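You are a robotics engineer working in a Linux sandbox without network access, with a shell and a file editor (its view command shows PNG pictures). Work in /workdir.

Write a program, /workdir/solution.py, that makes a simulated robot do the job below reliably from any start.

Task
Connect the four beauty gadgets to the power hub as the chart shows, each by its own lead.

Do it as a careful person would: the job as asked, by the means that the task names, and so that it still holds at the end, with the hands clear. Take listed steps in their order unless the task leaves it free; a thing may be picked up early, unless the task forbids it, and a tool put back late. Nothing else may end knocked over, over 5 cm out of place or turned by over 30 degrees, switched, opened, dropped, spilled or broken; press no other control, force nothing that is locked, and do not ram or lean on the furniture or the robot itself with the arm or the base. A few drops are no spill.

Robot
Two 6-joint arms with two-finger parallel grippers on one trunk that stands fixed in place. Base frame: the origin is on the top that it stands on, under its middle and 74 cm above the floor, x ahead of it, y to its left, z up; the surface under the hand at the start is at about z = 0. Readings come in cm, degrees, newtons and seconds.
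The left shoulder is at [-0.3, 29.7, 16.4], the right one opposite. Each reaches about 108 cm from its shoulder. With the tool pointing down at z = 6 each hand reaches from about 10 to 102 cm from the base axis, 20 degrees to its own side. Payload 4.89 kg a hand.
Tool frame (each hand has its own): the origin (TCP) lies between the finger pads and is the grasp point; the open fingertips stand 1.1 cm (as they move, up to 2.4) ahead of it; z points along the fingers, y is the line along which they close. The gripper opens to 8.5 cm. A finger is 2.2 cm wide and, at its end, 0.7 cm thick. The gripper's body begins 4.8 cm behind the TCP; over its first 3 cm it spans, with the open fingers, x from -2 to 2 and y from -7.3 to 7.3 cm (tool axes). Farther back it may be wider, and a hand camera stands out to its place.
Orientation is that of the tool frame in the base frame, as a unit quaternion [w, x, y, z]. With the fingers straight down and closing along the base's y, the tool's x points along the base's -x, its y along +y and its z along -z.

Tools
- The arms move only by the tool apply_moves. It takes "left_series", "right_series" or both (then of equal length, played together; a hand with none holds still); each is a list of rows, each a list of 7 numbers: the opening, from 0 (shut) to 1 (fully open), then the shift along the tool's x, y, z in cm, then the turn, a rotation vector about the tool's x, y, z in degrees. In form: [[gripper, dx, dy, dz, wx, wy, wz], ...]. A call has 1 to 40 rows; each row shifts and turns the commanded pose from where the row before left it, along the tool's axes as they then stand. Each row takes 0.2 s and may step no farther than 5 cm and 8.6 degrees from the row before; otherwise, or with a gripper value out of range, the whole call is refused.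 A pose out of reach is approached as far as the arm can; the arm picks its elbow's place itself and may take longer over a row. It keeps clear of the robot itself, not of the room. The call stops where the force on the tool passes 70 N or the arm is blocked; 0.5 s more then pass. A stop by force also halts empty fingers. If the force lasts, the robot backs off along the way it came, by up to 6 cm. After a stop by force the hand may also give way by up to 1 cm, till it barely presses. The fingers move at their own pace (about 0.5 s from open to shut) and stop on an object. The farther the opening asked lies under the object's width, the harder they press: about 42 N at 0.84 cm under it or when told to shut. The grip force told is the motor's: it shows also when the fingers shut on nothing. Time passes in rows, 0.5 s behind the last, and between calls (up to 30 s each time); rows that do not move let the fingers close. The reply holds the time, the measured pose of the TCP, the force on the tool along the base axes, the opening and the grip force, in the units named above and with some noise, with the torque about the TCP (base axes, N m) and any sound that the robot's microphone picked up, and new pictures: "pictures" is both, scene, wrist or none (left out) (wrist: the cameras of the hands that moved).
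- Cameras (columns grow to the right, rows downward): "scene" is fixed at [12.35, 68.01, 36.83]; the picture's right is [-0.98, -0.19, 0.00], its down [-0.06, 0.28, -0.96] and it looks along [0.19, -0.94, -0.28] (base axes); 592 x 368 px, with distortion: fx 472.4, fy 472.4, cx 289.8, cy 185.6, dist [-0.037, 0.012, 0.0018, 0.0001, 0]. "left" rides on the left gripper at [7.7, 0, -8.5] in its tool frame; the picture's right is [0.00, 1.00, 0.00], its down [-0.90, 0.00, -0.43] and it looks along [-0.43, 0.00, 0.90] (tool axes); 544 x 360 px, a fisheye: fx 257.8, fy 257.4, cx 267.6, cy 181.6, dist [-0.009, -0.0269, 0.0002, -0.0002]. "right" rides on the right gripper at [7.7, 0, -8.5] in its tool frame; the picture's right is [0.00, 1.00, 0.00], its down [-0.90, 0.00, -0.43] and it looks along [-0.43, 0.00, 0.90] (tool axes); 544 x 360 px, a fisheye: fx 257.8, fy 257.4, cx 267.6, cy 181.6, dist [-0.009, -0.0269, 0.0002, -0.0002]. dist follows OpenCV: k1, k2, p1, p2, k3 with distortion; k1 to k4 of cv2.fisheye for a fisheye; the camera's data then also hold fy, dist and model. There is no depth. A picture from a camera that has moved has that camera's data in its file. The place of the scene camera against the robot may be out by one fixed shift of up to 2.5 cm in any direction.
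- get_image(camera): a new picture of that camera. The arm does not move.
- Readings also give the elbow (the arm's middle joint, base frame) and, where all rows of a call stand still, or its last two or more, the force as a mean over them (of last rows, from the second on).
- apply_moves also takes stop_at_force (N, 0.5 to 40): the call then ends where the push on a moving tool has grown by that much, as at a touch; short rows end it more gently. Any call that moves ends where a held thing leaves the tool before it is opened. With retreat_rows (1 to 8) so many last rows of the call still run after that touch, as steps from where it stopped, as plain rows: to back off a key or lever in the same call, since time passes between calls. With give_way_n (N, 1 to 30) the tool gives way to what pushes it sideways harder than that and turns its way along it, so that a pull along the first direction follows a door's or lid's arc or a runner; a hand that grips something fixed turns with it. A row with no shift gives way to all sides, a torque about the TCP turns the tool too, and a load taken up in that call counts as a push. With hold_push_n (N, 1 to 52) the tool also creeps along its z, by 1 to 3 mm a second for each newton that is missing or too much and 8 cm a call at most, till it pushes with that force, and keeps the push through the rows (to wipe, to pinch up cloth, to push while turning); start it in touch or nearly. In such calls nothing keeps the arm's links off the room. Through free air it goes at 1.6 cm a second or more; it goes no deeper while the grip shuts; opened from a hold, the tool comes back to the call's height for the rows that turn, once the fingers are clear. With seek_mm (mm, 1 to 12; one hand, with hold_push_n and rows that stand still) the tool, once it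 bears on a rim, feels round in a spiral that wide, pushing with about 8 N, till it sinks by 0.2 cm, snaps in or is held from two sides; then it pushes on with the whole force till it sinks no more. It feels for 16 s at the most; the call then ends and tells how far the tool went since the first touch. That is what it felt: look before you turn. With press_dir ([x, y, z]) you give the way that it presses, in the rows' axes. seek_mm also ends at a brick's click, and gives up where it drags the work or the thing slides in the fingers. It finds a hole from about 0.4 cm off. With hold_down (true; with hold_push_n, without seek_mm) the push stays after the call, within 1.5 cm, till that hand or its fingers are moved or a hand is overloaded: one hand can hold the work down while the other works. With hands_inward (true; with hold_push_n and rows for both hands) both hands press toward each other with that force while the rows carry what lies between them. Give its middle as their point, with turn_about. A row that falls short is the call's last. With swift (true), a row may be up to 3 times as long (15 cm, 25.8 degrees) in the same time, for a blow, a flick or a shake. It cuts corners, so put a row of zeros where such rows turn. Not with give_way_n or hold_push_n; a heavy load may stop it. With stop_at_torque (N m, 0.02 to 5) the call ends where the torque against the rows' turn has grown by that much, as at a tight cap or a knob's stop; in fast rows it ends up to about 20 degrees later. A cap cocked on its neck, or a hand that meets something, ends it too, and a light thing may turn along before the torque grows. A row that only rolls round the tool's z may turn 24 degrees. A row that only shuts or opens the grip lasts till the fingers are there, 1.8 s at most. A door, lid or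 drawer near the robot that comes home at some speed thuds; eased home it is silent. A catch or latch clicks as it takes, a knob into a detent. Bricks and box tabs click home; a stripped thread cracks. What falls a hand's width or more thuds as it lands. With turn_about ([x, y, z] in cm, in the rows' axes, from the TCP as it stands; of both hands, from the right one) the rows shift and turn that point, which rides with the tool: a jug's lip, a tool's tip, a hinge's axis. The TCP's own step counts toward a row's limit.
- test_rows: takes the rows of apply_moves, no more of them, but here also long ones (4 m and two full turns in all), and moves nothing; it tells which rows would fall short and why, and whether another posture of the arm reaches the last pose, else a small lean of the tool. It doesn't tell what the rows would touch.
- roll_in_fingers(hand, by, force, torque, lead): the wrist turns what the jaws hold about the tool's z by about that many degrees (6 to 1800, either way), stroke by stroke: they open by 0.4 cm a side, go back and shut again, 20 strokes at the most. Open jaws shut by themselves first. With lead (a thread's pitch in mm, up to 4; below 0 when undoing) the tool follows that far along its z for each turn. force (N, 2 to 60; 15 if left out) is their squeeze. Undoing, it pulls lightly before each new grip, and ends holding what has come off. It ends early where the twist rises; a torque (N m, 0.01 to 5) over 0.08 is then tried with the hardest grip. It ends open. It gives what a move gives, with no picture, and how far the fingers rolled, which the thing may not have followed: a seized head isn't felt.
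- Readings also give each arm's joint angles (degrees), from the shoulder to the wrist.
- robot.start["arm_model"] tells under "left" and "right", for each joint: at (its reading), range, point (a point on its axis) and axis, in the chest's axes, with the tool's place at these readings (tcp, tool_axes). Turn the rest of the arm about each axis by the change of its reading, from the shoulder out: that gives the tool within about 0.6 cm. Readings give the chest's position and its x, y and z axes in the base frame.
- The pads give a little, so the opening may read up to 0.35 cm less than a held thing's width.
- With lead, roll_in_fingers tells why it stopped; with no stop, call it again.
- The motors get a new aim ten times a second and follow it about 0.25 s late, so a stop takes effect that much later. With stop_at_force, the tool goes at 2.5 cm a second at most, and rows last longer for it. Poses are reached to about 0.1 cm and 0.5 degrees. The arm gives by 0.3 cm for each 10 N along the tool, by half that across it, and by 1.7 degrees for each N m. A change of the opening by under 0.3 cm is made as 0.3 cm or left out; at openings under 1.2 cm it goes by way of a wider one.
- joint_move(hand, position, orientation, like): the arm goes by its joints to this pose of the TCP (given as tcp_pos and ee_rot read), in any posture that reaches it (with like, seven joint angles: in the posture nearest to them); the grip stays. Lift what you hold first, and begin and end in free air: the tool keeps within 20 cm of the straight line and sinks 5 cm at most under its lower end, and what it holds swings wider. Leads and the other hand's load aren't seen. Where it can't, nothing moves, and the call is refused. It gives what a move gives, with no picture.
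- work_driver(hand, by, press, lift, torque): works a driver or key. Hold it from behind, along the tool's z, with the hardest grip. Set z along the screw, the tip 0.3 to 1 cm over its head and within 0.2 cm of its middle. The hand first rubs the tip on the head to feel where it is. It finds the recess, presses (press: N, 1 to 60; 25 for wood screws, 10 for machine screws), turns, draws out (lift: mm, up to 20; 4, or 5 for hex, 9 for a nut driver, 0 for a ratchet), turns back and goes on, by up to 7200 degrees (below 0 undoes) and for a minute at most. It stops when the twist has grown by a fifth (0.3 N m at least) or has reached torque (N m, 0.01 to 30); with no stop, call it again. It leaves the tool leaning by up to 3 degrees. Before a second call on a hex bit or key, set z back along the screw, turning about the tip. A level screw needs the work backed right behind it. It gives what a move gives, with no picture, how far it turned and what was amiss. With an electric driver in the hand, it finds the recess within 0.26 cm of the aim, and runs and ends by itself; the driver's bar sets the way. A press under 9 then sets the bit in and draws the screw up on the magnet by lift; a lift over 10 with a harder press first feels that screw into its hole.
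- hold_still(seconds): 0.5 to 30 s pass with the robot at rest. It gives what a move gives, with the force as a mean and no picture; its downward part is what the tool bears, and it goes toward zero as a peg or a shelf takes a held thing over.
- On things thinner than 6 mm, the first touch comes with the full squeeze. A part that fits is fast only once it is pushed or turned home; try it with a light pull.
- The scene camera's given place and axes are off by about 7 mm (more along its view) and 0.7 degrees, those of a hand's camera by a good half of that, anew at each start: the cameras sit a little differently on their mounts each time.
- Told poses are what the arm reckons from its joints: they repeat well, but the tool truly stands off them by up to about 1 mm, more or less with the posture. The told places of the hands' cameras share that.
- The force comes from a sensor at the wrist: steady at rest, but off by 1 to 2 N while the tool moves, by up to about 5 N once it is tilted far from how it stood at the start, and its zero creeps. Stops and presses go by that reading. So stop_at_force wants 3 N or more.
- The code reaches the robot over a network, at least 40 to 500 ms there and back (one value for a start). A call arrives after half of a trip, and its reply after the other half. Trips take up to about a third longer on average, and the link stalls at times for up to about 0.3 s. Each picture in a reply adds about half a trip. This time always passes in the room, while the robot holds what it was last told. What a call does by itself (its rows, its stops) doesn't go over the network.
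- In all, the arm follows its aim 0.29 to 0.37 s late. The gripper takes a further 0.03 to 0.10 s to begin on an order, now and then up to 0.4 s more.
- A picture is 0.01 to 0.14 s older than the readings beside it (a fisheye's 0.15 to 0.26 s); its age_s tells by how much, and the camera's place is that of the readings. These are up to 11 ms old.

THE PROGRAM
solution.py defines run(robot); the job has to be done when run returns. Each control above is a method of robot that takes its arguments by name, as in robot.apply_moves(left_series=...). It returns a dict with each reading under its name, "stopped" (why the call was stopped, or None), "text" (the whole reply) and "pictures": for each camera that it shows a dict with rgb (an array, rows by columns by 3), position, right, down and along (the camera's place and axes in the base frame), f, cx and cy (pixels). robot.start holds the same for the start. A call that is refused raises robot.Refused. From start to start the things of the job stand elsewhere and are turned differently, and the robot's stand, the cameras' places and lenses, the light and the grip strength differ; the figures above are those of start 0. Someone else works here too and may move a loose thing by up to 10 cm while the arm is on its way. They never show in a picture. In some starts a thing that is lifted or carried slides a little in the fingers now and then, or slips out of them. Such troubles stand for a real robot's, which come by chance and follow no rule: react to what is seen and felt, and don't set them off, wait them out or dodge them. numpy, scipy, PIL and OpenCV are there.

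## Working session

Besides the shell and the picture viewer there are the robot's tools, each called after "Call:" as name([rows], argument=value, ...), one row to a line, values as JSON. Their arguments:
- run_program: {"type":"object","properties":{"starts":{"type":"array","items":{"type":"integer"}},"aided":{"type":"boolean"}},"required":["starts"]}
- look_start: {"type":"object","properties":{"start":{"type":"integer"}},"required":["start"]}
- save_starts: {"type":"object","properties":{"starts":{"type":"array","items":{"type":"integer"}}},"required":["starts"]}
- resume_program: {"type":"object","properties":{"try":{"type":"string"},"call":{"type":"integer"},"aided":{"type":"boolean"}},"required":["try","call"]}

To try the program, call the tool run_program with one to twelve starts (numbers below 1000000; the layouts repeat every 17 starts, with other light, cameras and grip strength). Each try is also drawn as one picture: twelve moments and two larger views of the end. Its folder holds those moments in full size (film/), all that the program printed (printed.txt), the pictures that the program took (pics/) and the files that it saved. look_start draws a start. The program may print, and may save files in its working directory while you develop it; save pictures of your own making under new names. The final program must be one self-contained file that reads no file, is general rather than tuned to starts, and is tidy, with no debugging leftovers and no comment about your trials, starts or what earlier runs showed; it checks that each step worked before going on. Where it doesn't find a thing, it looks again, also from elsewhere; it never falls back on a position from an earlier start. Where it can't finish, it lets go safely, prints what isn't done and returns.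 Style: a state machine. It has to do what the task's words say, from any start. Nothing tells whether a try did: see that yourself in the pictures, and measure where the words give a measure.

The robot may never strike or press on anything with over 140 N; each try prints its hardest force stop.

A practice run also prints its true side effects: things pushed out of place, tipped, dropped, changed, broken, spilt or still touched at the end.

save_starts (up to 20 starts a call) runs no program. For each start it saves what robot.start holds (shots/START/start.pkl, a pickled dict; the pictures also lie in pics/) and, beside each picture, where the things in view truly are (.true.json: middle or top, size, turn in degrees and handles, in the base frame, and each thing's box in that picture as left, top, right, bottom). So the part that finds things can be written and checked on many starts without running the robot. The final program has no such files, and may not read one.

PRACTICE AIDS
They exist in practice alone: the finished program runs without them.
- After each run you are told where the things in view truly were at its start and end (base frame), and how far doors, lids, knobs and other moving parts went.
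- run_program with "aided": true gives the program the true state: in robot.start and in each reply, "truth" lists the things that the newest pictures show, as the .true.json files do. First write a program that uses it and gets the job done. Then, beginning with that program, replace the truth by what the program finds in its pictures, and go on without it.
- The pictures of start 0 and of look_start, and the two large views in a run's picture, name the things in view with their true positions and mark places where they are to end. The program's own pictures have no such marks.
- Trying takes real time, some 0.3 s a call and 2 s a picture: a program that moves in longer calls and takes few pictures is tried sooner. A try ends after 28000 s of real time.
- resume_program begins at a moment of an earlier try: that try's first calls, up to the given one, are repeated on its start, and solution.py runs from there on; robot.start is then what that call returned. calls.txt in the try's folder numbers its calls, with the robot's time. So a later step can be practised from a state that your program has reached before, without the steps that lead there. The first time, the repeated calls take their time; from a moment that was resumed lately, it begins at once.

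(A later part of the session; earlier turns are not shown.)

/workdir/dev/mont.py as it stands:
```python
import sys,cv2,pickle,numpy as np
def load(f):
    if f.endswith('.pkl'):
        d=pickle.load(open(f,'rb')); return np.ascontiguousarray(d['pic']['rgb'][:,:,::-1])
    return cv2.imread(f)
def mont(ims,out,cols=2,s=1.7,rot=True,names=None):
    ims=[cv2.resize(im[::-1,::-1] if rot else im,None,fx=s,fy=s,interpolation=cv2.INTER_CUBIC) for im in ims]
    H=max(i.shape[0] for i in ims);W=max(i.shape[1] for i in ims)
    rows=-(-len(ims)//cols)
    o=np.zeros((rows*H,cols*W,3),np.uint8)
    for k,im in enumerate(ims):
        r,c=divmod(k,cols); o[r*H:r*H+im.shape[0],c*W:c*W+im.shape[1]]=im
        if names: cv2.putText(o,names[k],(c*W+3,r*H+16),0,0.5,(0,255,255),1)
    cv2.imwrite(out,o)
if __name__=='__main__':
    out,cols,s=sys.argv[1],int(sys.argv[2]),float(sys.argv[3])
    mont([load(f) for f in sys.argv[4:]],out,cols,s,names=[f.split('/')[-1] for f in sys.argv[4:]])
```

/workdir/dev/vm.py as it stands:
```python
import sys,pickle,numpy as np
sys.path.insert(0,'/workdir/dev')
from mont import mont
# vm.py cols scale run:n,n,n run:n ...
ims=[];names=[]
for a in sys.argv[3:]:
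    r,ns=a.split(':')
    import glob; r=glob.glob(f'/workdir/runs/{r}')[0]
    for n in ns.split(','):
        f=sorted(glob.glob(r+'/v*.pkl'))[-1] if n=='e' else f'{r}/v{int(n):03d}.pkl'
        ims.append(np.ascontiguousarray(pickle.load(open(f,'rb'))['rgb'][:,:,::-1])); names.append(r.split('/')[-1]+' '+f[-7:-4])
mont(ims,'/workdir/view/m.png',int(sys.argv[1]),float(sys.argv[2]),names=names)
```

Call:
run_program(starts=[1,3,5,6,7,25])

```text
start 1: the program ran to its end; ended at 685 s after 255 calls; force stops 0; side effects: none; picture: runs/014_start1/film.png
truly, at the start (base frame, cm): red lead middle [24.6, -6.0, 0.2]; red plug middle [33.0, -13.1, 0.6], turned -112.0 degrees; red plug middle [35.6, -6.9, 0.6], turned -112.0 degrees; blue lead middle [22.7, 7.1, 0.2]; blue plug middle [33.0, 10.8, 0.5], turned -88.0 degrees; blue plug middle [33.1, 4.0, 0.5], turned -88.0 degrees; black lead middle [24.8, -35.8, 0.2]; black plug middle [31.9, -44.3, 0.6], turned -122.0 degrees; black plug middle [35.6, -38.5, 0.6], turned -122.0 degrees; yellow lead middle [26.5, -23.0, 0.2]; yellow plug middle [37.5, -24.3, 0.5], turned -115.0 degrees; yellow plug middle [34.5, -30.4, 0.5], turned -115.0 degrees; brush washer middle [47.5, -43.0, 7.1], turned -90.0 degrees; nail drill middle [47.5, -4.8, 9.4], turned -90.0 degrees; lit mirror middle [47.5, 5.8, 10.5], turned -90.0 degrees; wax warmer middle [47.5, -32.4, 6.3], turned -90.0 degrees
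truly, at the end (base frame, cm): red lead middle [31.7, -3.7, 1.4]; red plug middle [41.3, -13.1, 3.0], turned -91.0 degrees; red plug middle [41.3, 5.8, 2.9], turned -90.0 degrees; blue lead middle [31.3, -24.6, 1.5]; blue plug middle [41.2, -16.7, 2.9], turned -90.0 degrees; blue plug middle [41.1, -32.4, 3.0], turned -90.0 degrees; black lead middle [31.5, -12.3, 1.4]; black plug middle [41.3, -20.3, 3.0], turned -90.0 degrees; black plug middle [41.3, -4.8, 3.0], turned -90.0 degrees; yellow lead middle [31.8, -33.4, 1.5]; yellow plug middle [41.3, -23.9, 3.0], turned -90.0 degrees; yellow plug middle [41.1, -43.0, 3.0], turned -90.0 degrees; lit mirror middle [47.6, 5.8, 10.5], turned -90.0 degrees; nail drill middle [47.6, -4.8, 9.4], turned -90.0 degrees; purple pyjama top middle [52.8, 24.8, 4.4], its own corners (two of the hem, then the upper outer ends) [[62.2, 25.6, 0.4], [51.8, 22.9, 0.2], [60.9, 37.6, 1.2], [59.7, 18.8, 0.1]], the middle of its top edge [41.8, 27.9, 0.4], 12% lying open; power hub middle [47.6, -18.5, 3.1], turned -90.0 degrees

start 3: the program ran to its end; ended at 1231 s after 822 calls; force stops 0; side effects: none; picture: runs/014_start3/film.png
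truly, at the start (base frame, cm): red lead middle [26.8, -10.4, 0.3]; red plug middle [37.1, -14.5, 0.6], turned -94.0 degrees; red plug middle [37.6, -7.7, 0.6], turned -94.0 degrees; blue lead middle [20.5, 7.7, 0.2]; blue plug middle [28.5, 15.3, 0.5], turned -64.0 degrees; blue plug middle [31.4, 9.2, 0.5], turned -64.0 degrees; black lead middle [16.4, -25.7, 0.2]; black plug middle [26.8, -29.4, 0.6], turned -92.0 degrees; black plug middle [27.1, -22.6, 0.6], turned -92.0 degrees; yellow lead middle [20.1, -15.2, 0.2]; yellow plug middle [30.0, -10.2, 0.5], turned -81.0 degrees; yellow plug middle [30.9, -17.0, 0.5], turned -81.0 degrees; brush washer middle [47.5, -33.0, 7.1], turned -90.0 degrees; nail drill middle [47.5, 5.2, 9.4], turned -90.0 degrees; lit mirror middle [47.5, 15.8, 10.5], turned -90.0 degrees; wax warmer middle [47.5, -22.4, 6.3], turned -90.0 degrees
truly, at the end (base frame, cm): red lead middle [31.7, 6.3, 1.4]; red plug middle [41.3, -3.1, 3.0], turned -90.0 degrees; red plug middle [41.2, 15.8, 3.0], turned -89.0 degrees; blue lead middle [31.4, -14.5, 1.2]; blue plug middle [41.2, -6.7, 3.0], turned -90.0 degrees; blue plug middle [41.1, -22.4, 2.9], turned -90.0 degrees; black lead middle [31.4, -2.5, 1.5]; black plug middle [41.3, -10.3, 3.0], turned -90.0 degrees; black plug middle [41.3, 5.2, 3.0], turned -90.0 degrees; yellow lead middle [30.9, -34.1, 2.9]; yellow plug middle [39.7, -36.5, 1.3], turned -124.0 degrees; yellow plug middle [40.5, -33.5, 3.1], turned -86.0 degrees; lit mirror middle [47.6, 15.8, 10.5], turned -90.0 degrees; nail drill middle [47.6, 5.2, 9.4], turned -90.0 degrees; purple pyjama top middle [52.8, 34.7, 4.4], its own corners (two of the hem, then the upper outer ends) [[62.2, 35.5, 0.4], [51.8,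 32.9, 0.2], [60.9, 47.6, 1.2], [59.7, 28.8, 0.1]], the middle of its top edge [41.8, 37.9, 0.4], 12% lying open; power hub middle [47.6, -8.5, 3.1], turned -90.0 degrees
Not done: the yellow lead in port 4 of the power hub
Not sure of: the yellow lead in the brush washer

start 5: the program ran to its end; ended at 1197 s after 514 calls; force stops 101, the hardest at 80 N; side effects: none; picture: runs/014_start5/film.png
truly, at the start (base frame, cm): red lead middle [24.8, -1.1, 0.2]; red plug middle [34.4, -6.4, 0.6], turned -101.0 degrees; red plug middle [35.7, 0.3, 0.6], turned -101.0 degrees; blue lead middle [15.5, 4.3, 0.3]; blue plug middle [26.7, 7.1, 0.5], turned -94.0 degrees; blue plug middle [25.2, -0.2, 0.5], turned -92.0 degrees; black lead middle [21.3, -24.3, 0.3]; black plug middle [30.7, -30.7, 0.6], turned -109.0 degrees; black plug middle [31.9, -24.0, 0.6], turned -107.0 degrees; yellow lead middle [19.6, -16.8, 0.3]; yellow plug middle [30.1, -12.2, 0.5], turned -82.0 degrees; yellow plug middle [29.7, -18.6, 0.5], turned -79.0 degrees; lit mirror middle [47.5, 15.8, 10.5], turned -90.0 degrees; nail drill middle [47.5, 5.2, 9.4], turned -90.0 degrees; brush washer middle [47.5, -33.0, 7.1], turned -90.0 degrees; purple pyjama top middle [52.8, 34.7, 4.4], its own corners (two of the hem, then the upper outer ends) [[62.2, 35.5, 0.4], [51.8, 32.9, 0.2], [60.9, 47.6, 1.2], [59.7, 28.8, 0.1]], the middle of its top edge [41.8, 37.9, 0.4], 12% lying open
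truly, at the end (base frame, cm): red lead middle [31.7, 6.3, 1.3]; red plug middle [41.3, -3.1, 3.0], turned -91.0 degrees; red plug middle [41.2, 15.7, 2.9], turned -88.0 degrees; blue lead middle [33.9, -13.9, 3.1]; blue plug middle [41.2, -6.7, 3.0], turned -89.0 degrees; blue plug middle [41.1, -22.7, 3.0], turned 90.0 degrees; black lead middle [31.3, -2.5, 1.4]; black plug middle [41.3, -10.3, 3.0], turned -90.0 degrees; black plug middle [41.2, 5.2, 2.9], turned -90.0 degrees; yellow lead middle [31.8, -23.4, 1.4]; yellow plug middle [41.2, -13.9, 3.0], turned -90.0 degrees; yellow plug middle [41.1, -33.0, 3.0], turned -91.0 degrees; lit mirror middle [47.6, 15.8, 10.5], turned -90.0 degrees; nail drill middle [47.6, 5.2, 9.4], turned -90.0 degrees; purple pyjama top middle [52.8, 34.7, 4.4], its own corners (two of the hem, then the upper outer ends) [[62.2, 35.5, 0.4], [51.8, 32.9, 0.2], [60.9, 47.6, 1.2], [59.7, 28.8, 0.1]], the middle of its top edge [41.8, 37.9, 0.4], 12% lying open; power hub middle [47.6, -8.5, 3.1], turned -90.0 degrees

start 6: the program ran to its end; ended at 1525 s after 734 calls; force stops 8, the hardest at 115 N; side effects: lit mirror tipped; picture: runs/014_start6/film.png
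truly, at the start (base frame, cm): red lead middle [21.2, -2.8, 0.2]; red plug middle [31.3, -7.3, 0.6], turned -96.0 degrees; red plug middle [32.0, -0.5, 0.6], turned -96.0 degrees; blue lead middle [26.7, 19.9, 0.2]; blue plug middle [37.7, 21.3, 0.5], turned -101.0 degrees; blue plug middle [36.3, 14.6, 0.5], turned -101.0 degrees; black lead middle [23.2, -34.4, 0.2]; black plug middle [34.2, -33.4, 0.6], turned -67.0 degrees; black plug middle [31.5, -27.2, 0.6], turned -67.0 degrees; yellow lead middle [21.9, -15.0, 0.2]; yellow plug middle [33.0, -15.4, 0.5], turned -110.0 degrees; yellow plug middle [30.5, -21.7, 0.5], turned -110.0 degrees; brush washer middle [47.5, -33.0, 7.1], turned -90.0 degrees; lit mirror middle [47.5, 15.8, 10.5], turned -90.0 degrees; nail drill middle [47.5, 5.2, 9.4], turned -90.0 degrees; wax warmer middle [47.5, -22.4, 6.3], turned -90.0 degrees
truly, at the end (base frame, cm): red lead middle [15.4, 15.1, 0.8]; red plug middle [25.4, 10.9, 0.6], turned -90.0 degrees; red plug middle [25.9, 17.3, 0.8], turned -99.0 degrees; blue lead middle [31.3, -14.4, 1.3]; blue plug middle [41.1, -6.9, 2.9], turned -89.0 degrees; blue plug middle [41.1, -22.4, 3.0], turned -90.0 degrees; black lead middle [19.5, -1.0, 0.3]; black plug middle [31.6, -0.6, 0.6], turned -81.0 degrees; black plug middle [26.7, 5.8, 0.6], turned -74.0 degrees; yellow lead middle [31.7, -23.5, 1.5]; yellow plug middle [41.2, -14.1, 2.9], turned -90.0 degrees; yellow plug middle [41.1, -33.0, 3.0], turned -90.0 degrees; lit mirror middle [33.1, 34.9, 2.9], turned -175.0 degrees; nail drill middle [47.5, 5.2, 9.4], turned -90.0 degrees; purple pyjama top middle [52.8, 34.8, 4.4], its own corners (two of the hem, then the upper outer ends) [[62.2, 35.6, 0.4], [51.8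, 32.9, 0.2], [60.9, 47.6, 1.2], [59.7, 28.8, 0.1]], the middle of its top edge [41.8, 37.9, 0.4], 12% lying open; power hub middle [47.5, -8.6, 3.1], turned -89.0 degrees
Not done: the red lead in port 1 of the power hub
Not done: the red lead in the lit mirror
Not done: the black lead in port 3 of the power hub
Not done: the black lead in the nail drill

start 7: the program ran to its end; ended at 765 s after 344 calls; force stops 1, the hardest at 74 N; side effects: none; picture: runs/014_start7/film.png
truly, at the start (base frame, cm): red lead middle [23.8, -6.4, 0.2]; red plug middle [34.7, -8.2, 0.6], turned -81.0 degrees; red plug middle [33.7, -1.5, 0.6], turned -81.0 degrees; blue lead middle [25.1, 5.5, 0.2]; blue plug middle [32.6, 13.6, 0.5], turned -61.0 degrees; blue plug middle [35.8, 7.6, 0.5], turned -61.0 degrees; black lead middle [26.9, -26.2, 0.3]; black plug middle [34.7, -34.0, 0.6], turned -117.0 degrees; black plug middle [37.8, -28.1, 0.6], turned -118.0 degrees; yellow lead middle [24.9, -22.0, 0.3]; yellow plug middle [33.5, -15.0, 0.5], turned -70.0 degrees; yellow plug middle [35.8, -21.4, 0.5], turned -70.0 degrees; brush washer middle [47.5, -33.0, 7.1], turned -90.0 degrees; wax warmer middle [47.5, -22.4, 6.3], turned -90.0 degrees; lit mirror middle [47.5, 15.8, 10.5], turned -90.0 degrees; nail drill middle [47.5, 5.2, 9.4], turned -90.0 degrees
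truly, at the end (base frame, cm): red lead middle [31.6, 6.4, 1.0]; red plug middle [41.3, -3.0, 3.0], turned -90.0 degrees; red plug middle [40.8, 15.8, 2.6], turned -90.0 degrees; blue lead middle [31.4, -14.4, 1.6]; blue plug middle [41.2, -6.6, 3.0], turned -90.0 degrees; blue plug middle [41.1, -22.4, 3.0], turned -90.0 degrees; black lead middle [31.3, -2.5, 1.4]; black plug middle [41.2, -10.2, 3.0], turned -90.0 degrees; black plug middle [41.3, 5.2, 3.0], turned -91.0 degrees; yellow lead middle [31.8, -23.3, 1.4]; yellow plug middle [41.2, -13.8, 3.0], turned -90.0 degrees; yellow plug middle [41.1, -33.0, 3.0], turned -90.0 degrees; lit mirror middle [47.6, 15.8, 10.5], turned -90.0 degrees; nail drill middle [47.6, 5.2, 9.4], turned -90.0 degrees; purple pyjama top middle [52.8, 34.8, 4.4], its own corners (two of the hem, then the upper outer ends) [[62.2, 35.6, 0.4], [51.8, 32.9, 0.2], [60.9, 47.6, 1.2], [59.7, 28.8, 0.1]], the middle of its top edge [41.8, 37.9, 0.4], 12% lying open; power hub middle [47.6, -8.4, 3.1], turned -90.0 degrees
Not sure of: the red lead in the lit mirror

start 25: the program ran to its end; ended at 1113 s after 640 calls; force stops 0; side effects: none; picture: runs/014_start25/film.png
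truly, at the start (base frame, cm): red lead middle [24.0, 4.9, 0.2]; red plug middle [34.0, 0.1, 0.6], turned -97.0 degrees; red plug middle [34.9, 6.9, 0.6], turned -97.0 degrees; blue lead middle [13.9, 2.0, 0.3]; blue plug middle [24.5, 5.2, 0.5], turned -92.0 degrees; blue plug middle [24.2, -1.6, 0.5], turned -91.0 degrees; black lead middle [20.8, -25.9, 0.2]; black plug middle [30.5, -31.3, 0.6], turned -101.0 degrees; black plug middle [31.8, -24.6, 0.6], turned -101.0 degrees; yellow lead middle [26.2, -15.2, 0.2]; yellow plug middle [34.8, -8.3, 0.5], turned -69.0 degrees; yellow plug middle [37.1, -14.7, 0.5], turned -69.0 degrees; brush washer middle [47.5, -33.0, 7.1], turned -90.0 degrees; lit mirror middle [47.5, 15.8, 10.5], turned -90.0 degrees; nail drill middle [47.5, 5.2, 9.4], turned -90.0 degrees; wax warmer middle [47.5, -22.4, 6.3], turned -90.0 degrees
truly, at the end (base frame, cm): red lead middle [32.1, 5.1, 1.9]; red plug middle [41.2, -3.1, 3.0], turned -90.0 degrees; red plug middle [41.2, 15.7, 3.0], turned -88.0 degrees; blue lead middle [31.3, -14.6, 1.4]; blue plug middle [41.2, -6.7, 3.0], turned -90.0 degrees; blue plug middle [41.1, -22.4, 3.0], turned -90.0 degrees; black lead middle [31.7, -3.1, 2.0]; black plug middle [41.3, -10.3, 3.0], turned -90.0 degrees; black plug middle [41.3, 5.2, 3.0], turned -89.0 degrees; yellow lead middle [33.5, -21.7, 3.8]; yellow plug middle [41.2, -13.9, 3.0], turned -90.0 degrees; yellow plug middle [41.1, -33.0, 3.0], turned 90.0 degrees; lit mirror middle [47.6, 15.8, 10.5], turned -90.0 degrees; nail drill middle [47.6, 5.2, 9.4], turned -90.0 degrees; purple pyjama top middle [52.8, 34.7, 4.4], its own corners (two of the hem, then the upper outer ends) [[62.2, 35.5, 0.4], [51.8, 32.9,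 0.2], [60.9, 47.6, 1.2], [59.7, 28.8, 0.1]], the middle of its top edge [41.8, 37.9, 0.4], 12% lying open; power hub middle [47.6, -8.5, 3.1], turned -90.0 degrees
```

```bash
cd /workdir; cut -c1-200 runs/014_start1/log.txt | grep -v "^\[[0-9]*\] \(power\|lit\|nail\|wax\|brush\)" | head -70
```

```text
[3] calibrate 0.13 [-0.32, 0.3, -0.03, -0.1, -0.35, -0.16]
[10] call None []
[11] seen red[40]l(35,-7,-22)l(33,-13,-22) blu[40]A(33,11,2)C(33,4,3) bla[40]l(35,-39,-32)l(32,-44,-32) yel[40]A(37,-24,-25)C(35,-30,-24)
[12] == move blue for red handle [15.82, 6.6, 0.5] moves 1
[12] cord 98 198 [15.98, 6.97, 2.53] -95.98 0 True w 0.16
[12] lay at [27.79, 11.0, 0.0] 0 F [-0.3, -0.1, -0.4] w 0.12
[16] call None []
[17] seen red[40]l(35,-7,-22)l(33,-13,-22) blu[40]A(28,14,-8)C(28,9,11) bla[40]l(35,-38,-32)l(32,-44,-32) yel[40]A(37,-24,-24)C(35,-30,-24)
[17] == red plug at [32.86, -13.18, 0.6] try 1
[19] plug barrel [34.2, -13.65, 0.59] ypr [-22.0, 0.0, 13.0] fit 0.96 way 0.0
[19] grasp True width 1.17 raised -0.01 the red lead in port 1 of the power hub
[20] align w 1.17 mid 0.04 tip 0.01 pitch -0.64 fit 0.9 port [42.43, -13.07] [0.13, -0.0] 0.96
[20]   push 0 0.30/2 0.54/8 0.92/9! 1.13/14! [0.01, 0.01] [2.57, 2.71]
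[24] call None []
[25] seen red[40]l(36,-7,-8) blu[40]A(28,14,-8)C(28,9,10) bla[40]l(35,-38,-32)l(32,-44,-32) yel[40]A(37,-24,-24)C(35,-30,-24)
[25] == red plug at [36.1, -6.56, 0.6] try 2
[27] plug barrel [37.52, -6.75, 0.62] ypr [-8.0, -0.0, 10.0] fit 0.9 way 0.0
[27] grasp True width 1.17 raised 0.02 the red lead in the lit mirror
[28] align w 1.13 mid -0.0 tip -0.03 pitch -0.69 fit 0.88 port [42.42, 5.83] [0.13, -0.03] 0.99
[28]   push 0 0.17/5 0.40/10 0.66/15 1.07/16! 1.15/24! [0.01, -0.01] [0.1, 2.84]
[32] call None []
[33] seen blu[40]A(28,14,-7)C(28,9,10) bla[40]l(35,-39,-32)l(32,-44,-32) yel[40]A(37,-24,-25)C(35,-30,-24)
[34] == move black for black handle [18.89, -32.36, 0.5] moves 1
[34] cord 98 197 [18.98, -32.3, 2.53] -123.35 0 True w 0.2
[34] lay at [32.92, -4.0, 0.0] 0 F [0.0, 0.0, -0.2] w 0.16
[38] call None []
[39] seen blu[40]A(28,14,-7)C(28,9,11) bla[40]l(30,-1,-23)l(31,-7,19) yel[40]A(37,-24,-25)C(35,-30,-24)
[39] == black plug at [30.25, -1.42, 0.6] try 1
[41] plug barrel [31.54, -1.92, 0.57] ypr [-23.0, 1.0, 8.0] fit 0.97 way 0.0
[41] grasp True width 1.13 raised -0.02 the black lead in the nail drill
[42] align w 1.13 mid -0.01 tip -0.03 pitch -0.54 fit 0.91 port [42.43, -4.78] [0.16, 0.04] 0.97
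[42]   push 0 0.26/4 0.45/10 0.66/15 1.05/17! 1.16/25! [0.0, -0.03] [-1.39, 2.6]
[46] call None []
[47] seen blu[40]A(28,14,-7)C(28,9,10) bla[40]l(32,-7,14) yel[40]A(37,-24,-24)C(35,-30,-24)
[47] == black plug at [31.64, -6.58, 0.6] try 2
[49] plug barrel [33.01, -6.33, 0.65] ypr [13.0, 1.0, -0.0] fit 0.93 way 0.0
[49] grasp True width 1.17 raised 0.07 the black lead in port 3 of the power hub
[50] align w 1.17 mid 0.07 tip 0.05 pitch -0.09 fit 0.81 port [42.51, -20.27] [0.09, 0.0] 0.91
[50]   push 0 0.30/3 0.45/8 0.85/9! 1.00/15! [-0.04, -0.01] [0.06, 0.45]
[50] call None []
[55] seen blu[40]A(28,14,-8)C(28,9,11) yel[40]A(37,-24,-23)A(34,-31,-24)
[55] == yellow plug at [37.3, -24.17, 0.5] try 1
[57] plug USB-A [38.53, -24.75, 0.47] ypr [-24.0, 5.0, -1.0] fit 0.85 way -1.0
[57] grasp True width 1.79 raised 0.08 the yellow lead in port 4 of the power hub
[58] align w 1.79 mid 0.05 tip -0.09 pitch -3.54 fit 0.88 port [42.52, -23.91] [0.01, -0.04] 0.95
[58]   push 0 0.20/6 0.39/11 0.78/13! 0.86/19! [-0.01, 0.05] [2.63, 3.02]
[58] call None []
[63] seen blu[40]A(28,14,-7)C(28,9,11) yel[40]C(35,-30,-20)
[63] == yellow plug at [34.51, -30.46, 0.45] try 2
[65] plug USB-C [35.79, -30.96, 0.4] ypr [-22.0, 2.0, -3.0] fit 0.83 way 0.0
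[65] grasp True width 1.4 raised -0.01 the yellow lead in the brush washer
[66] align w 1.4 mid -0.02 tip -0.03 pitch -0.17 fit 0.97 port [42.46, -42.99] [0.13, -0.06] 0.96
[66]   push 0 0.14/5 0.35/9 0.74/11! 0.74/19! [-0.02, 0.03] [3.18, 0.15]
[66] call None []
[71] seen blu[40]A(28,14,-7)C(28,9,11)
[72] == move blue for blue handle [10.87, 10.67, 0.5] moves 2
[72] cord 98 199 [10.85, 10.96, 2.53] -89.63 0 True w 0.27
[72] lay at [33.03, -32.0, 0.0] 0 F [0.7, -0.7, 0.2] w 0.27
[72] call None []
[72] call stopped in row 3 (left hand): the arm was blocked (arm near the other arm); the commanded pose is now the measured one []
[73] call None ['the right upper arm leant on something, up to 5 N']
[73] call None ['the right upper arm leant on something, up to 5 N']
[74] call None []
[77] call None []
[78] seen blu[40]A(32,-30,-17)A(33,-34,16)
[78] == blue plug at [32.21, -29.73, 0.5] try 1
[80] plug USB-A [33.33, -30.11, 0.45] ypr [-18.0, 7.0, -0.0] fit 0.85 way 0.0
[80] grasp True width 1.79 raised 0.1 the blue lead in port 2 of the power hub
[81] align w 1.79 mid 0.0 tip 0.02 pitch 0.73 fit 0.93 port [42.62, -16.72] [0.09, -0.01] 0.95
[81]   push 0 0.14/7 0.30/13 0.76/13! 0.79/20! [0.0, -0.05] [3.17, 3.03]
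```

```bash
cd /workdir && sed -n 14,22p runs/014_start1/calls.txt | cut -c1-200; cat > dev/lg.sh <<'EOF'
#!/bin/bash
# lg.sh run [from] [count]
grep -v "^\[[0-9]*\] \(power\|lit\|nail\|wax\|brush\|calibrate\)\|call None \[\]" /workdir/runs/$1/log.txt | sed 's/, /,/g; s/ lead in the / /; s/ lead in / /; s/ of the power hub//' | cut -c1-${W:-170} | tail -n +${2:-1} | head -${3:-60}
EOF
chmod +x dev/lg.sh; dev/lg.sh 014_start3 1 75 | grep -v "align\|plug barrel\|plug USB"
```

```text
14 35.3 s apply_moves
15 36.9 s test_rows
16 41.0 s apply_moves
17 42.6 s test_rows
18 47.1 s apply_moves
19 49.2 s apply_moves
20 50.9 s apply_moves
21 61.4 s apply_moves
22 62.0 s test_rows
[11] seen red[40]l(38,-8,-3)l(37,-14,-4) blu[40]A(28,15,26)C(31,9,26) bla[40]l(27,-23,-2)l(27,-29,-2) yel[40]A(30,-10,8)C(31,-17,12)
[12] == move blue for red handle [14.49,4.61,0.5] moves 1
[12] cord 98 200 [14.44,5.03,2.53] -73.21 0 True w 0.2
[12] lay at [27.94,21.0,0.0] -15 F [0.2,-0.2,-0.6] w 0.2
[17] seen red[40]l(38,-8,-4)l(37,-14,-4) blu[40]A(28,25,-1)C(28,20,7) bla[40]l(27,-23,-2)l(27,-29,-1) yel[40]A(30,-10,8)C(31,-17,12)
[18] == move red for red handle [19.57,-9.75,0.5] moves 1
[18] cord 98 200 [19.81,-9.46,2.53] -104.68 0 True w 0.28
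[18] lay at [32.94,6.0,0.0] 0 F [0.1,0.1,-0.2] w 0.28
[23] seen red[40]l(32,10,-7)l(33,2,8) blu[40]A(28,25,-1)C(28,20,6) bla[40]l(27,-23,-1)l(27,-29,-2) yel[40]A(30,-10,9)C(31,-17,9)
[23] == red plug at [32.21,10.35,0.6] try 1
[25] grasp True width 1.16 raised -0.0 the red lit mirror
[26]   push 0 0.16/7 0.45/10 0.65/15 0.93/20 1.33/21! 1.37/30! [0.0,0.03] [0.67,4.29]
[31] seen red[40]l(33,2,-27) blu[40]A(27,25,-1)C(28,20,6) bla[40]l(27,-23,-2)l(27,-29,-2) yel[40]A(30,-10,8)C(31,-17,10)
[31] == red plug at [33.13,1.99,0.6] try 2
[33] grasp True width 1.16 raised 0.07 the red port 1
[34]   push 0 0.38/4 0.55/8 0.96/7! 1.11/16! [0.02,0.05] [0.05,2.9]
[39] seen blu[40]A(27,25,-2)C(28,20,6) bla[40]l(27,-23,-2)l(27,-29,-2) yel[40]A(30,-10,8)A(31,-17,10)
[40] == move yellow for blue handle [13.23,-16.28,0.5] moves 1
[40] cord 98 201 [13.16,-15.86,2.53] -90.86 0 True w 0.16
[40] lay at [32.94,7.0,0.0] 0 F [0.6,0.2,-0.4] w 0.16
[45] seen blu[40]A(27,25,-1)C(28,20,6) bla[40]l(27,-23,-2)l(27,-29,-1) yel[40]A(31,10,-15)C(31,4,19)
[46] == move blue for blue handle [10.8,20.83,0.5] moves 2
[46] cord 98 199 [10.83,20.46,2.73] 92.21 15 True w 0.24
[46] lay at [32.94,-15.0,0.0] 0 F [0.2,-0.3,-0.3] w 0.24
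[51] seen blu[40]A(33,-15,-13)C(33,-19,7) bla[40]l(27,-23,-1)l(27,-29,-2) yel[41]A(31,10,-15)C(31,4,17)
[51] == blue plug at [33.2,-15.44,0.5] try 1
[53] grasp True width 1.8 raised -0.03 the blue port 2
[54]   push 0 0.19/5 0.38/12 0.80/14! 0.89/19! [-0.03,0.03] [0.28,2.33]
[59] seen blu[40]C(34,-19,-25) bla[40]l(27,-23,-2)l(27,-29,-1) yel[40]A(31,10,-15)C(31,4,19)
[59] == blue plug at [33.54,-18.6,0.45] try 2
[61] grasp True width 1.4 raised 0.07 the blue wax warmer
[62]   push 0 0.14/8 0.60/9! 0.69/15! [-0.04,0.0] [2.47,1.54]
[67] seen bla[40]l(27,-23,-2)l(27,-29,-2) yel[40]A(31,10,-15)C(31,4,18)
[68] == move yellow for black handle [13.98,6.29,0.5] moves 2
[68] cord 98 200 [14.55,6.64,2.53] -91.1 0 True w 0.16
[68] lay at [28.05,20.0,0.0] -15 F [0.8,0.3,-0.8] w 0.16
[73] seen bla[40]l(27,-23,-2)l(27,-29,-2) yel[38]A(21,23,-5)C(22,17,-3)
[74] == move black for black handle [9.75,-25.59,0.5] moves 1
[74] cord 62 199 [15.86,-22.06,2.73] -3.29 -15 True w 0.2
[74] lay at [33.05,6.0,0.0] 0 F [1.2,0.0,0.4] w 0.2
[79] seen bla[40]l(19,11,3)l(30,6,9) yel[38]A(21,23,-5)C(22,17,-3)
[80] == move black for black handle [12.63,-0.32,0.5] moves 2
[80] cord 98 199 [12.37,-0.3,2.53] -28.07 0 True w 0.12
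[80] lay at [33.05,6.0,0.0] 0 F [0.6,0.3,-0.3] w 0.08
[85] seen bla[40]l(27,7,-66)l(33,4,16) yel[38]A(21,23,-4)C(22,17,-3)
[85] == black plug at [32.8,3.64,0.6] try 1
[87] grasp True width 1.16 raised 0.08 the black port 3
[88]   push 0 0.22/5 0.42/11 0.61/17 1.10/14! 1.32/20! [-0.09,0.04] [0.51,2.95]
[93] seen bla[40]l(29,7,7) yel[38]A(21,23,-5)C(22,18,-3)
[93] == black plug at [29.32,6.98,0.6] try 2
[95] grasp True width 1.12 raised 0.05 the black nail drill
[96]   push 0 0.22/6 0.55/10 0.89/12 1.12/16! 1.27/22! [-0.06,-0.05] [-1.34,2.07]
[101] seen yel[38]A(21,23,-4)C(22,18,-3)
[102] == move yellow for yellow handle [6.87,20.19,0.5] moves 3
[102] cord 82 166 [8.88,19.43,2.73] 103.03 15 True w 0.0
[102] lay at [33.02,-28.0,0.0] 0 F [0.8,-0.6,-0.3] w 0.0
[107] seen yel[33]A(36,42,48)A(31,21,-115)
[112] seen yel[34]A(31,21,-115)A(16,16,-109)
[117] seen yel[10]A(16,16,-109)A(36,12,-108)
[118] == move yellow for yellow handle [36.92,16.57,0.5] moves 4
[118] GONE
[123] seen yel[30]A(35,43,71)A(31,10,-108)
[128] seen yel[29]A(35,43,71)A(21,39,-167)
```

```bash
cd /workdir && python3 dev/vm.py 3 0.95 014_start3:68,69,70,102,106,107,78,84,e; grep -n "" runs/014_start3/calls.txt | sed -n 175,200p | cut -c1-100 | tr '\n' ';'
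```

```text
175:175 261.5 s test_rows;176:176 261.6 s test_rows;177:177 261.6 s test_rows;178:178 261.7 s test_rows;179:179 261.7 s test_rows;180:180 261.8 s test_rows;181:181 261.8 s test_rows;182:182 261.9 s test_rows;183:183 261.9 s test_rows;184:184 262.0 s test_rows;185:185 262.1 s test_rows;186:186 262.1 s test_rows;187:187 262.2 s test_rows;188:188 262.2 s test_rows;189:189 262.3 s test_rows;190:190 262.3 s test_rows;191:191 262.4 s test_rows;192:192 262.4 s test_rows;193:193 262.5 s test_rows;194:194 262.5 s test_rows;195:195 262.6 s test_rows;196:196 262.6 s test_rows;197:197 262.7 s test_rows;198:198 262.8 s test_rows;199:199 262.8 s test_rows;200:200 262.9 s test_rows;
```

View /workdir/view/m.png

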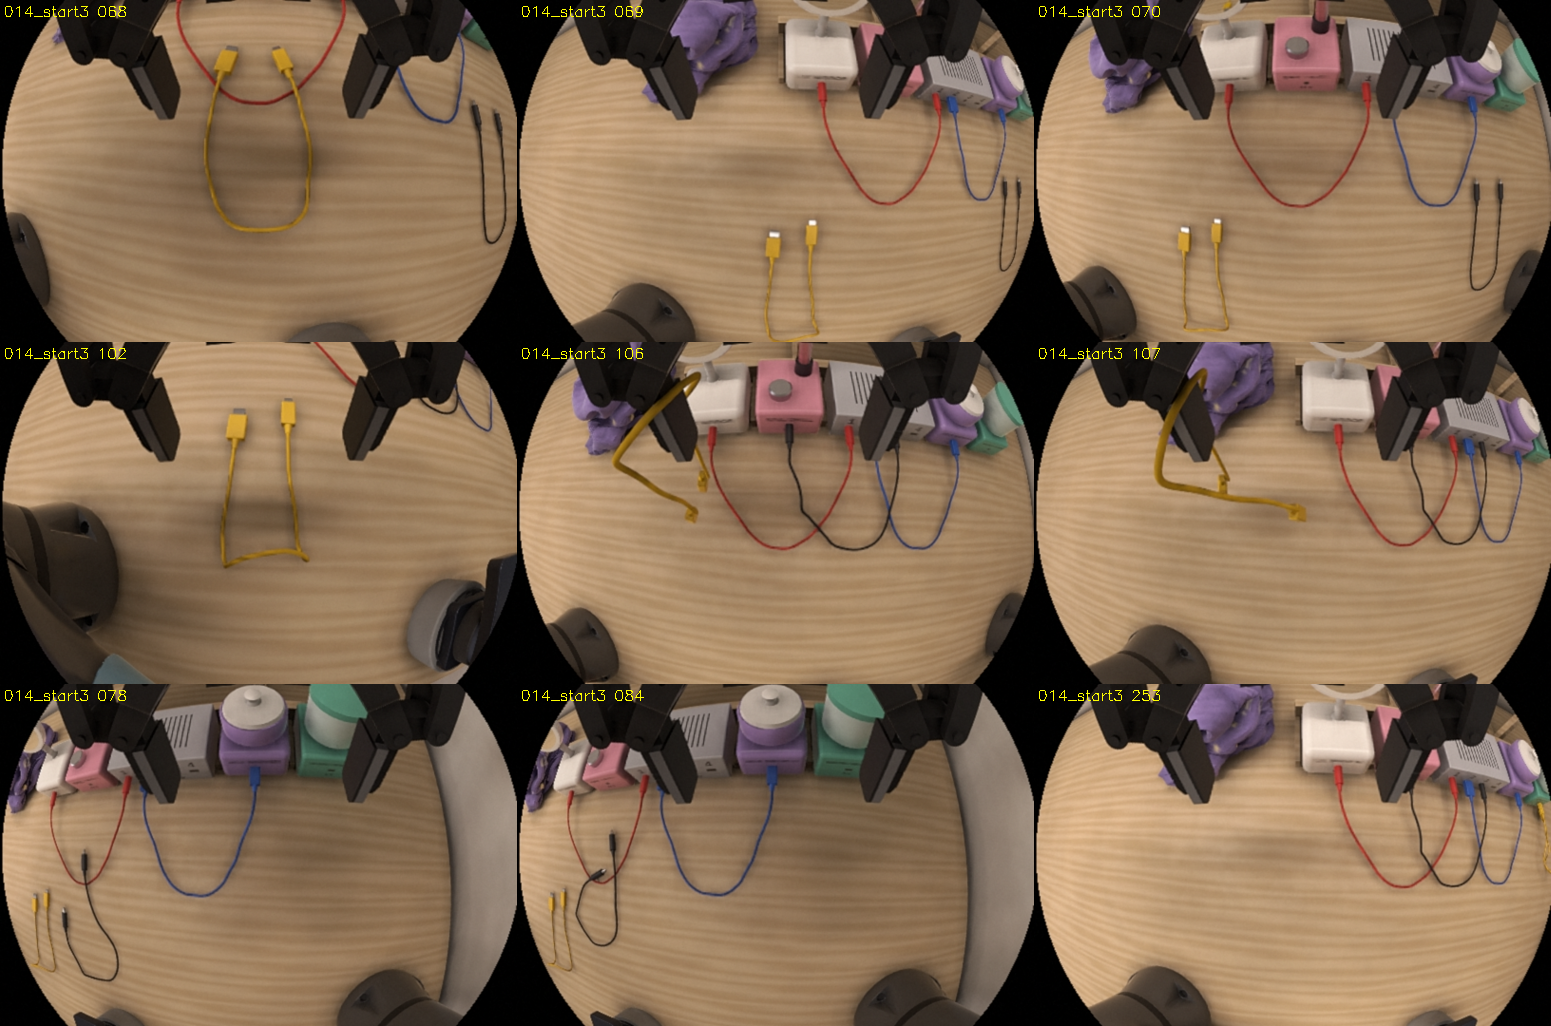

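```bash
cd /workdir && for s in 5 25; do echo "#### $s"; dev/lg.sh 014_start$s 1 400 | grep -v "align\|plug barrel\|plug USB\|grasp True\|== [a-z]* plug" | awk '!/push .*!/' | uniq | head -48; done
```

```text
#### 5
[11] seen red[40]l(36,0,-11)l(34,-6,-11) blu[40]A(27,7,-3)A(25,-0,-2) bla[40]l(32,-24,-17)l(31,-31,-19) yel[40]A(30,-12,7)C(30,-18,12)
[12] == move blue for red handle [8.82,5.05,0.5] moves 1
[12] cord 98 200 [8.93,5.52,2.53] -112.18 0 True w 0.23
[12] lay at [27.79,21.0,0.0] -15 F [-0.5,-0.1,-0.5] w 0.21
[17] seen red[40]l(36,0,-12)l(34,-6,-10) blu[40]A(27,25,-1)C(28,20,5) bla[40]l(32,-24,-17)l(31,-31,-19) yel[40]A(30,-12,9)C(30,-18,12)
[18] == move red for red handle [17.55,0.26,0.5] moves 1
[18] cord 98 200 [17.71,0.57,2.53] -110.43 0 True w 0.12
[18] lay at [32.79,6.0,0.0] 0 F [-0.1,-0.3,-0.6] w 0.05
[23] seen red[40]l(33,10,-8)l(32,2,13) blu[40]A(27,25,-1)C(28,20,5) bla[40]l(32,-24,-17)l(31,-31,-19) yel[40]A(30,-12,9)C(30,-19,11)
[26] call stopped in row 4 (left hand): the force on the tool passed its limit at 70 N (the readings are from after the stop); the commanded pose is now the measured one 
[26]   push 0 0.16/9 0.49/13 0.59/19 0.67/28 1.04/30 1.40/33 [-0.02,0.16] [1.55,6.62]
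[26] PRESS HOME 0.71
[31] seen red[40]l(33,2,-26) blu[40]A(27,25,-2)C(28,20,5) bla[40]l(32,-24,-17)l(31,-31,-19) yel[40]A(30,-12,7)C(30,-18,11)
[39] seen blu[40]A(27,25,-3)C(28,20,6) bla[40]l(32,-24,-17)l(31,-31,-20) yel[40]A(30,-12,9)C(30,-19,11)
[40] == move black for black handle [14.42,-22.8,0.5] moves 1
[40] cord 98 200 [14.53,-22.5,2.53] 75.41 0 True w 0.21
[40] lay at [28.04,-5.0,0.0] 0 F [0.4,-0.1,-0.7] w 0.21
[45] seen blu[40]A(27,25,-1)C(28,20,4) bla[40]l(27,-1,-5)l(28,-9,9) yel[40]A(30,-12,7)C(29,-20,16)
[53] seen blu[40]A(27,25,-2)C(28,20,4) bla[40]l(28,-0,46) yel[40]A(30,-12,7)C(29,-20,16)
[61] seen blu[40]A(27,25,-2)C(28,20,6) yel[40]A(30,-12,8)C(29,-20,15)
[69] seen blu[40]A(27,25,-1)C(28,20,5) yel[41]C(31,-22,-30)
[77] seen blu[40]A(27,25,-2)C(28,20,6)
[78] == move blue for blue handle [10.6,20.85,0.5] moves 2
[78] cord 98 199 [10.57,20.42,2.73] 90.38 15 True w 0.21
[78] lay at [33.07,-23.0,0.0] 0 F [0.9,0.7,0.0] w 0.21
[83] seen blu[40]A(32,-23,-16)C(33,-26,16)
[85] call stopped in row 7 (left hand): the force on the tool changed by as much as was asked; the commanded pose now lies on the row's line,as far along as the tool got 
[85] grasp False width 1.4 raised 0.05 the blue wax warmer
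[86] call stopped in row 4 (left hand): the force on the tool passed its limit at 70 N (the readings are from after the stop); the commanded pose is now the measured one 
[86] call stopped in row 8 (left hand): the force on the tool passed its limit at 70 N (the readings are from after the stop); the commanded pose is now the measured one 
[86] call stopped in row 9 (left hand): the force on the tool passed its limit at 70 N (the readings are from after the stop); the commanded pose is now the measured one 
[86] call stopped in row 10 (left hand): the force on the tool passed its limit at 70 N (the readings are from after the stop); the commanded pose is now the measured one
[86] call stopped in row 9 (left hand): the force on the tool passed its limit at 70 N (the readings are from after the stop); the commanded pose is now the measured one 
[86] call stopped in row 11 (left hand): the force on the tool passed its limit at 70 N (the readings are from after the stop); the commanded pose is now the measured one
[86] call stopped in row 10 (left hand): the force on the tool passed its limit at 70 N (the readings are from after the stop); the commanded pose is now the measured one
[86] call stopped in row 11 (left hand): the force on the tool passed its limit at 71 N (the readings are from after the stop); the commanded pose is now the measured one
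[86] call stopped in row 11 (left hand): the force on the tool passed its limit at 70 N (the readings are from after the stop); the commanded pose is now the measured one
[86] call stopped in row 11 (left hand): the force on the tool passed its limit at 71 N (the readings are from after the stop); the commanded pose is now the measured one
[86] call stopped in row 12 (left hand): the force on the tool passed its limit at 71 N (the readings are from after the stop); the commanded pose is now the measured one
[86] call stopped in row 12 (left hand): the force on the tool passed its limit at 77 N (the readings are from after the stop); the commanded pose is now the measured one
[86]   push 0 -1.50/1 -1.53/1 -1.50/2 -1.51/1 -1.51/4 -1.51/2 -1.52/2 -1.53/2 -1.54/2 -1.53/1 -1.52/1 -1.53/2 -1.54/2 -1.55/2 [-0.42,0.05] [-0.1,-1.1]
[87] call stopped in row 3 (left hand): the force on the tool passed its limit at 70 N (the readings are from after the stop); the commanded pose is now the measured one 
[87] call stopped in row 9 (left hand): the force on the tool passed its limit at 70 N (the readings are from after the stop); the commanded pose is now the measured one 
[87] call stopped in row 8 (left hand): the force on the tool passed its limit at 70 N (the readings are from after the stop); the commanded pose is now the measured one 
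[87] call stopped in row 10 (left hand): the force on the tool passed its limit at 70 N (the readings are from after the stop); the commanded pose is now the measured one
[87] call stopped in row 9 (left hand): the force on the tool passed its limit at 70 N (the readings are from after the stop); the commanded pose is now the measured one 
[87] call stopped in row 10 (left hand): the force on the tool passed its limit at 70 N (the readings are from after the stop); the commanded pose is now the measured one
[87] call stopped in row 11 (left hand): the force on the tool passed its limit at 70 N (the readings are from after the stop); the commanded pose is now the measured one
#### 25
[11] seen red[40]l(35,7,-8)l(34,0,-8) blu[40]A(24,5,-1)C(24,-2,1) bla[40]l(32,-25,-11)l(30,-31,-11) yel[40]A(35,-8,21)A(37,-15,22)
[12] == move blue for red handle [7.25,2.05,0.5] moves 1
[12] cord 90 199 [7.72,3.87,2.53] -120.05 0 True w 0.15
[12] lay at [27.9,21.0,0.0] -15 F [-0.1,0.0,-0.3] w 0.15
[17] seen red[40]l(35,7,-8)l(34,0,-7) blu[40]A(25,26,1)C(28,20,9) bla[40]l(32,-25,-11)l(30,-31,-11) yel[40]A(35,-8,21)C(37,-15,21)
[25] seen red[40]l(34,0,-34) blu[40]A(25,26,1)C(28,20,10) bla[40]l(32,-25,-11)l(30,-31,-11) yel[40]A(35,-8,21)C(37,-15,20)
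[33] seen blu[40]A(25,26,1)C(28,20,9) bla[40]l(32,-25,-11)l(30,-31,-11) yel[40]A(35,-8,20)C(37,-15,20)
[34] == move yellow for blue handle [19.72,-17.89,0.5] moves 1
[34] cord 98 200 [19.66,-17.53,2.53] -72.2 0 True w 0.12
[34] lay at [32.99,6.0,0.0] 0 F [0.4,0.0,0.3] w 0.12
[39] seen blu[40]A(25,26,1)C(28,20,9) bla[40]l(32,-25,-11)l(30,-31,-11) yel[40]A(30,9,-16)C(31,3,18)
[40] == move blue for blue handle [9.67,19.22,0.5] moves 2
[40] cord 98 200 [9.56,18.96,2.73] 102.47 15 True w 0.09
[40] lay at [32.99,-15.0,0.0] 0 F [-0.7,0.2,-0.3] w 0.09
[45] seen blu[40]A(33,-15,-15)C(33,-19,4) bla[40]l(32,-25,-12)l(30,-31,-11) yel[40]A(30,9,-17)C(31,3,19)
[53] seen blu[40]C(34,-19,-28) bla[40]l(32,-25,-12)l(30,-31,-11) yel[40]A(30,9,-16)C(31,3,20)
[61] seen bla[40]l(32,-25,-12)l(30,-31,-12) yel[40]A(30,9,-16)C(31,3,20)
[62] == move yellow for black handle [13.95,5.57,0.5] moves 2
[62] cord 98 199 [14.55,5.88,2.53] -91.11 0 True w 0.12
[62] lay at [27.96,20.0,0.0] -15 F [0.1,0.2,-0.3] w 0.12
[67] seen bla[40]l(32,-25,-12)l(30,-31,-11) yel[37]A(21,22,-7)A(23,18,-8)
[68] == move black for black handle [14.07,-24.69,0.5] moves 1
[68] cord 90 200 [15.42,-22.66,2.73] -135.77 15 True w 0.09
[68] lay at [32.96,6.0,0.0] 0 F [-0.1,-0.1,-0.1] w 0.03
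[73] seen bla[39]l(25,9,-30)l(30,6,-2) yel[36]A(21,22,-6)A(23,18,-8)
[81] seen bla[39]l(25,9,48) yel[37]A(21,22,-7)A(23,18,-8)
[89] seen yel[37]A(21,22,-6)C(23,17,-8)
[90] == move yellow for yellow handle [6.74,19.84,0.5] moves 3
[90] cord 94 177 [8.8,17.13,2.53] -89.13 0 True w 0.24
[90] lay at [32.99,-29.0,0.0] 0 F [0.0,0.1,-0.3] w 0.24
[95] seen yel[16]A(41,1,-47)A(33,-28,155)
[100] seen yel[16]A(41,1,-47)A(33,-28,155)
[105] seen yel[6]C(35,-19,118)A(37,-36,152)
[106] GONE
[111] seen yel[34]C(33,-0,96)A(35,-1,100)
[116] seen yel[34]C(33,-0,96)A(35,-1,100)
[121] seen yel[16]A(35,-0,96)
[122] == move yellow for yellow handle [34.01,-7.27,0.5] moves 4
[122] GONE
[127] seen yel[35]C(33,-0,98)A(35,-1,99)
[132] seen yel[35]C(33,-0,98)A(35,-1,99)
[137] seen yel[20]A(35,-0,96)
[138] == move yellow for yellow handle [36.74,-9.3,0.5] moves 5
[138] GONE
[143] seen yel[34]C(33,-0,95)A(35,-1,100)
[148] seen yel[34]C(33,-0,95)A(35,-1,100)
[153] seen yel[20]A(35,-0,96)
[154] NO HOLD
```

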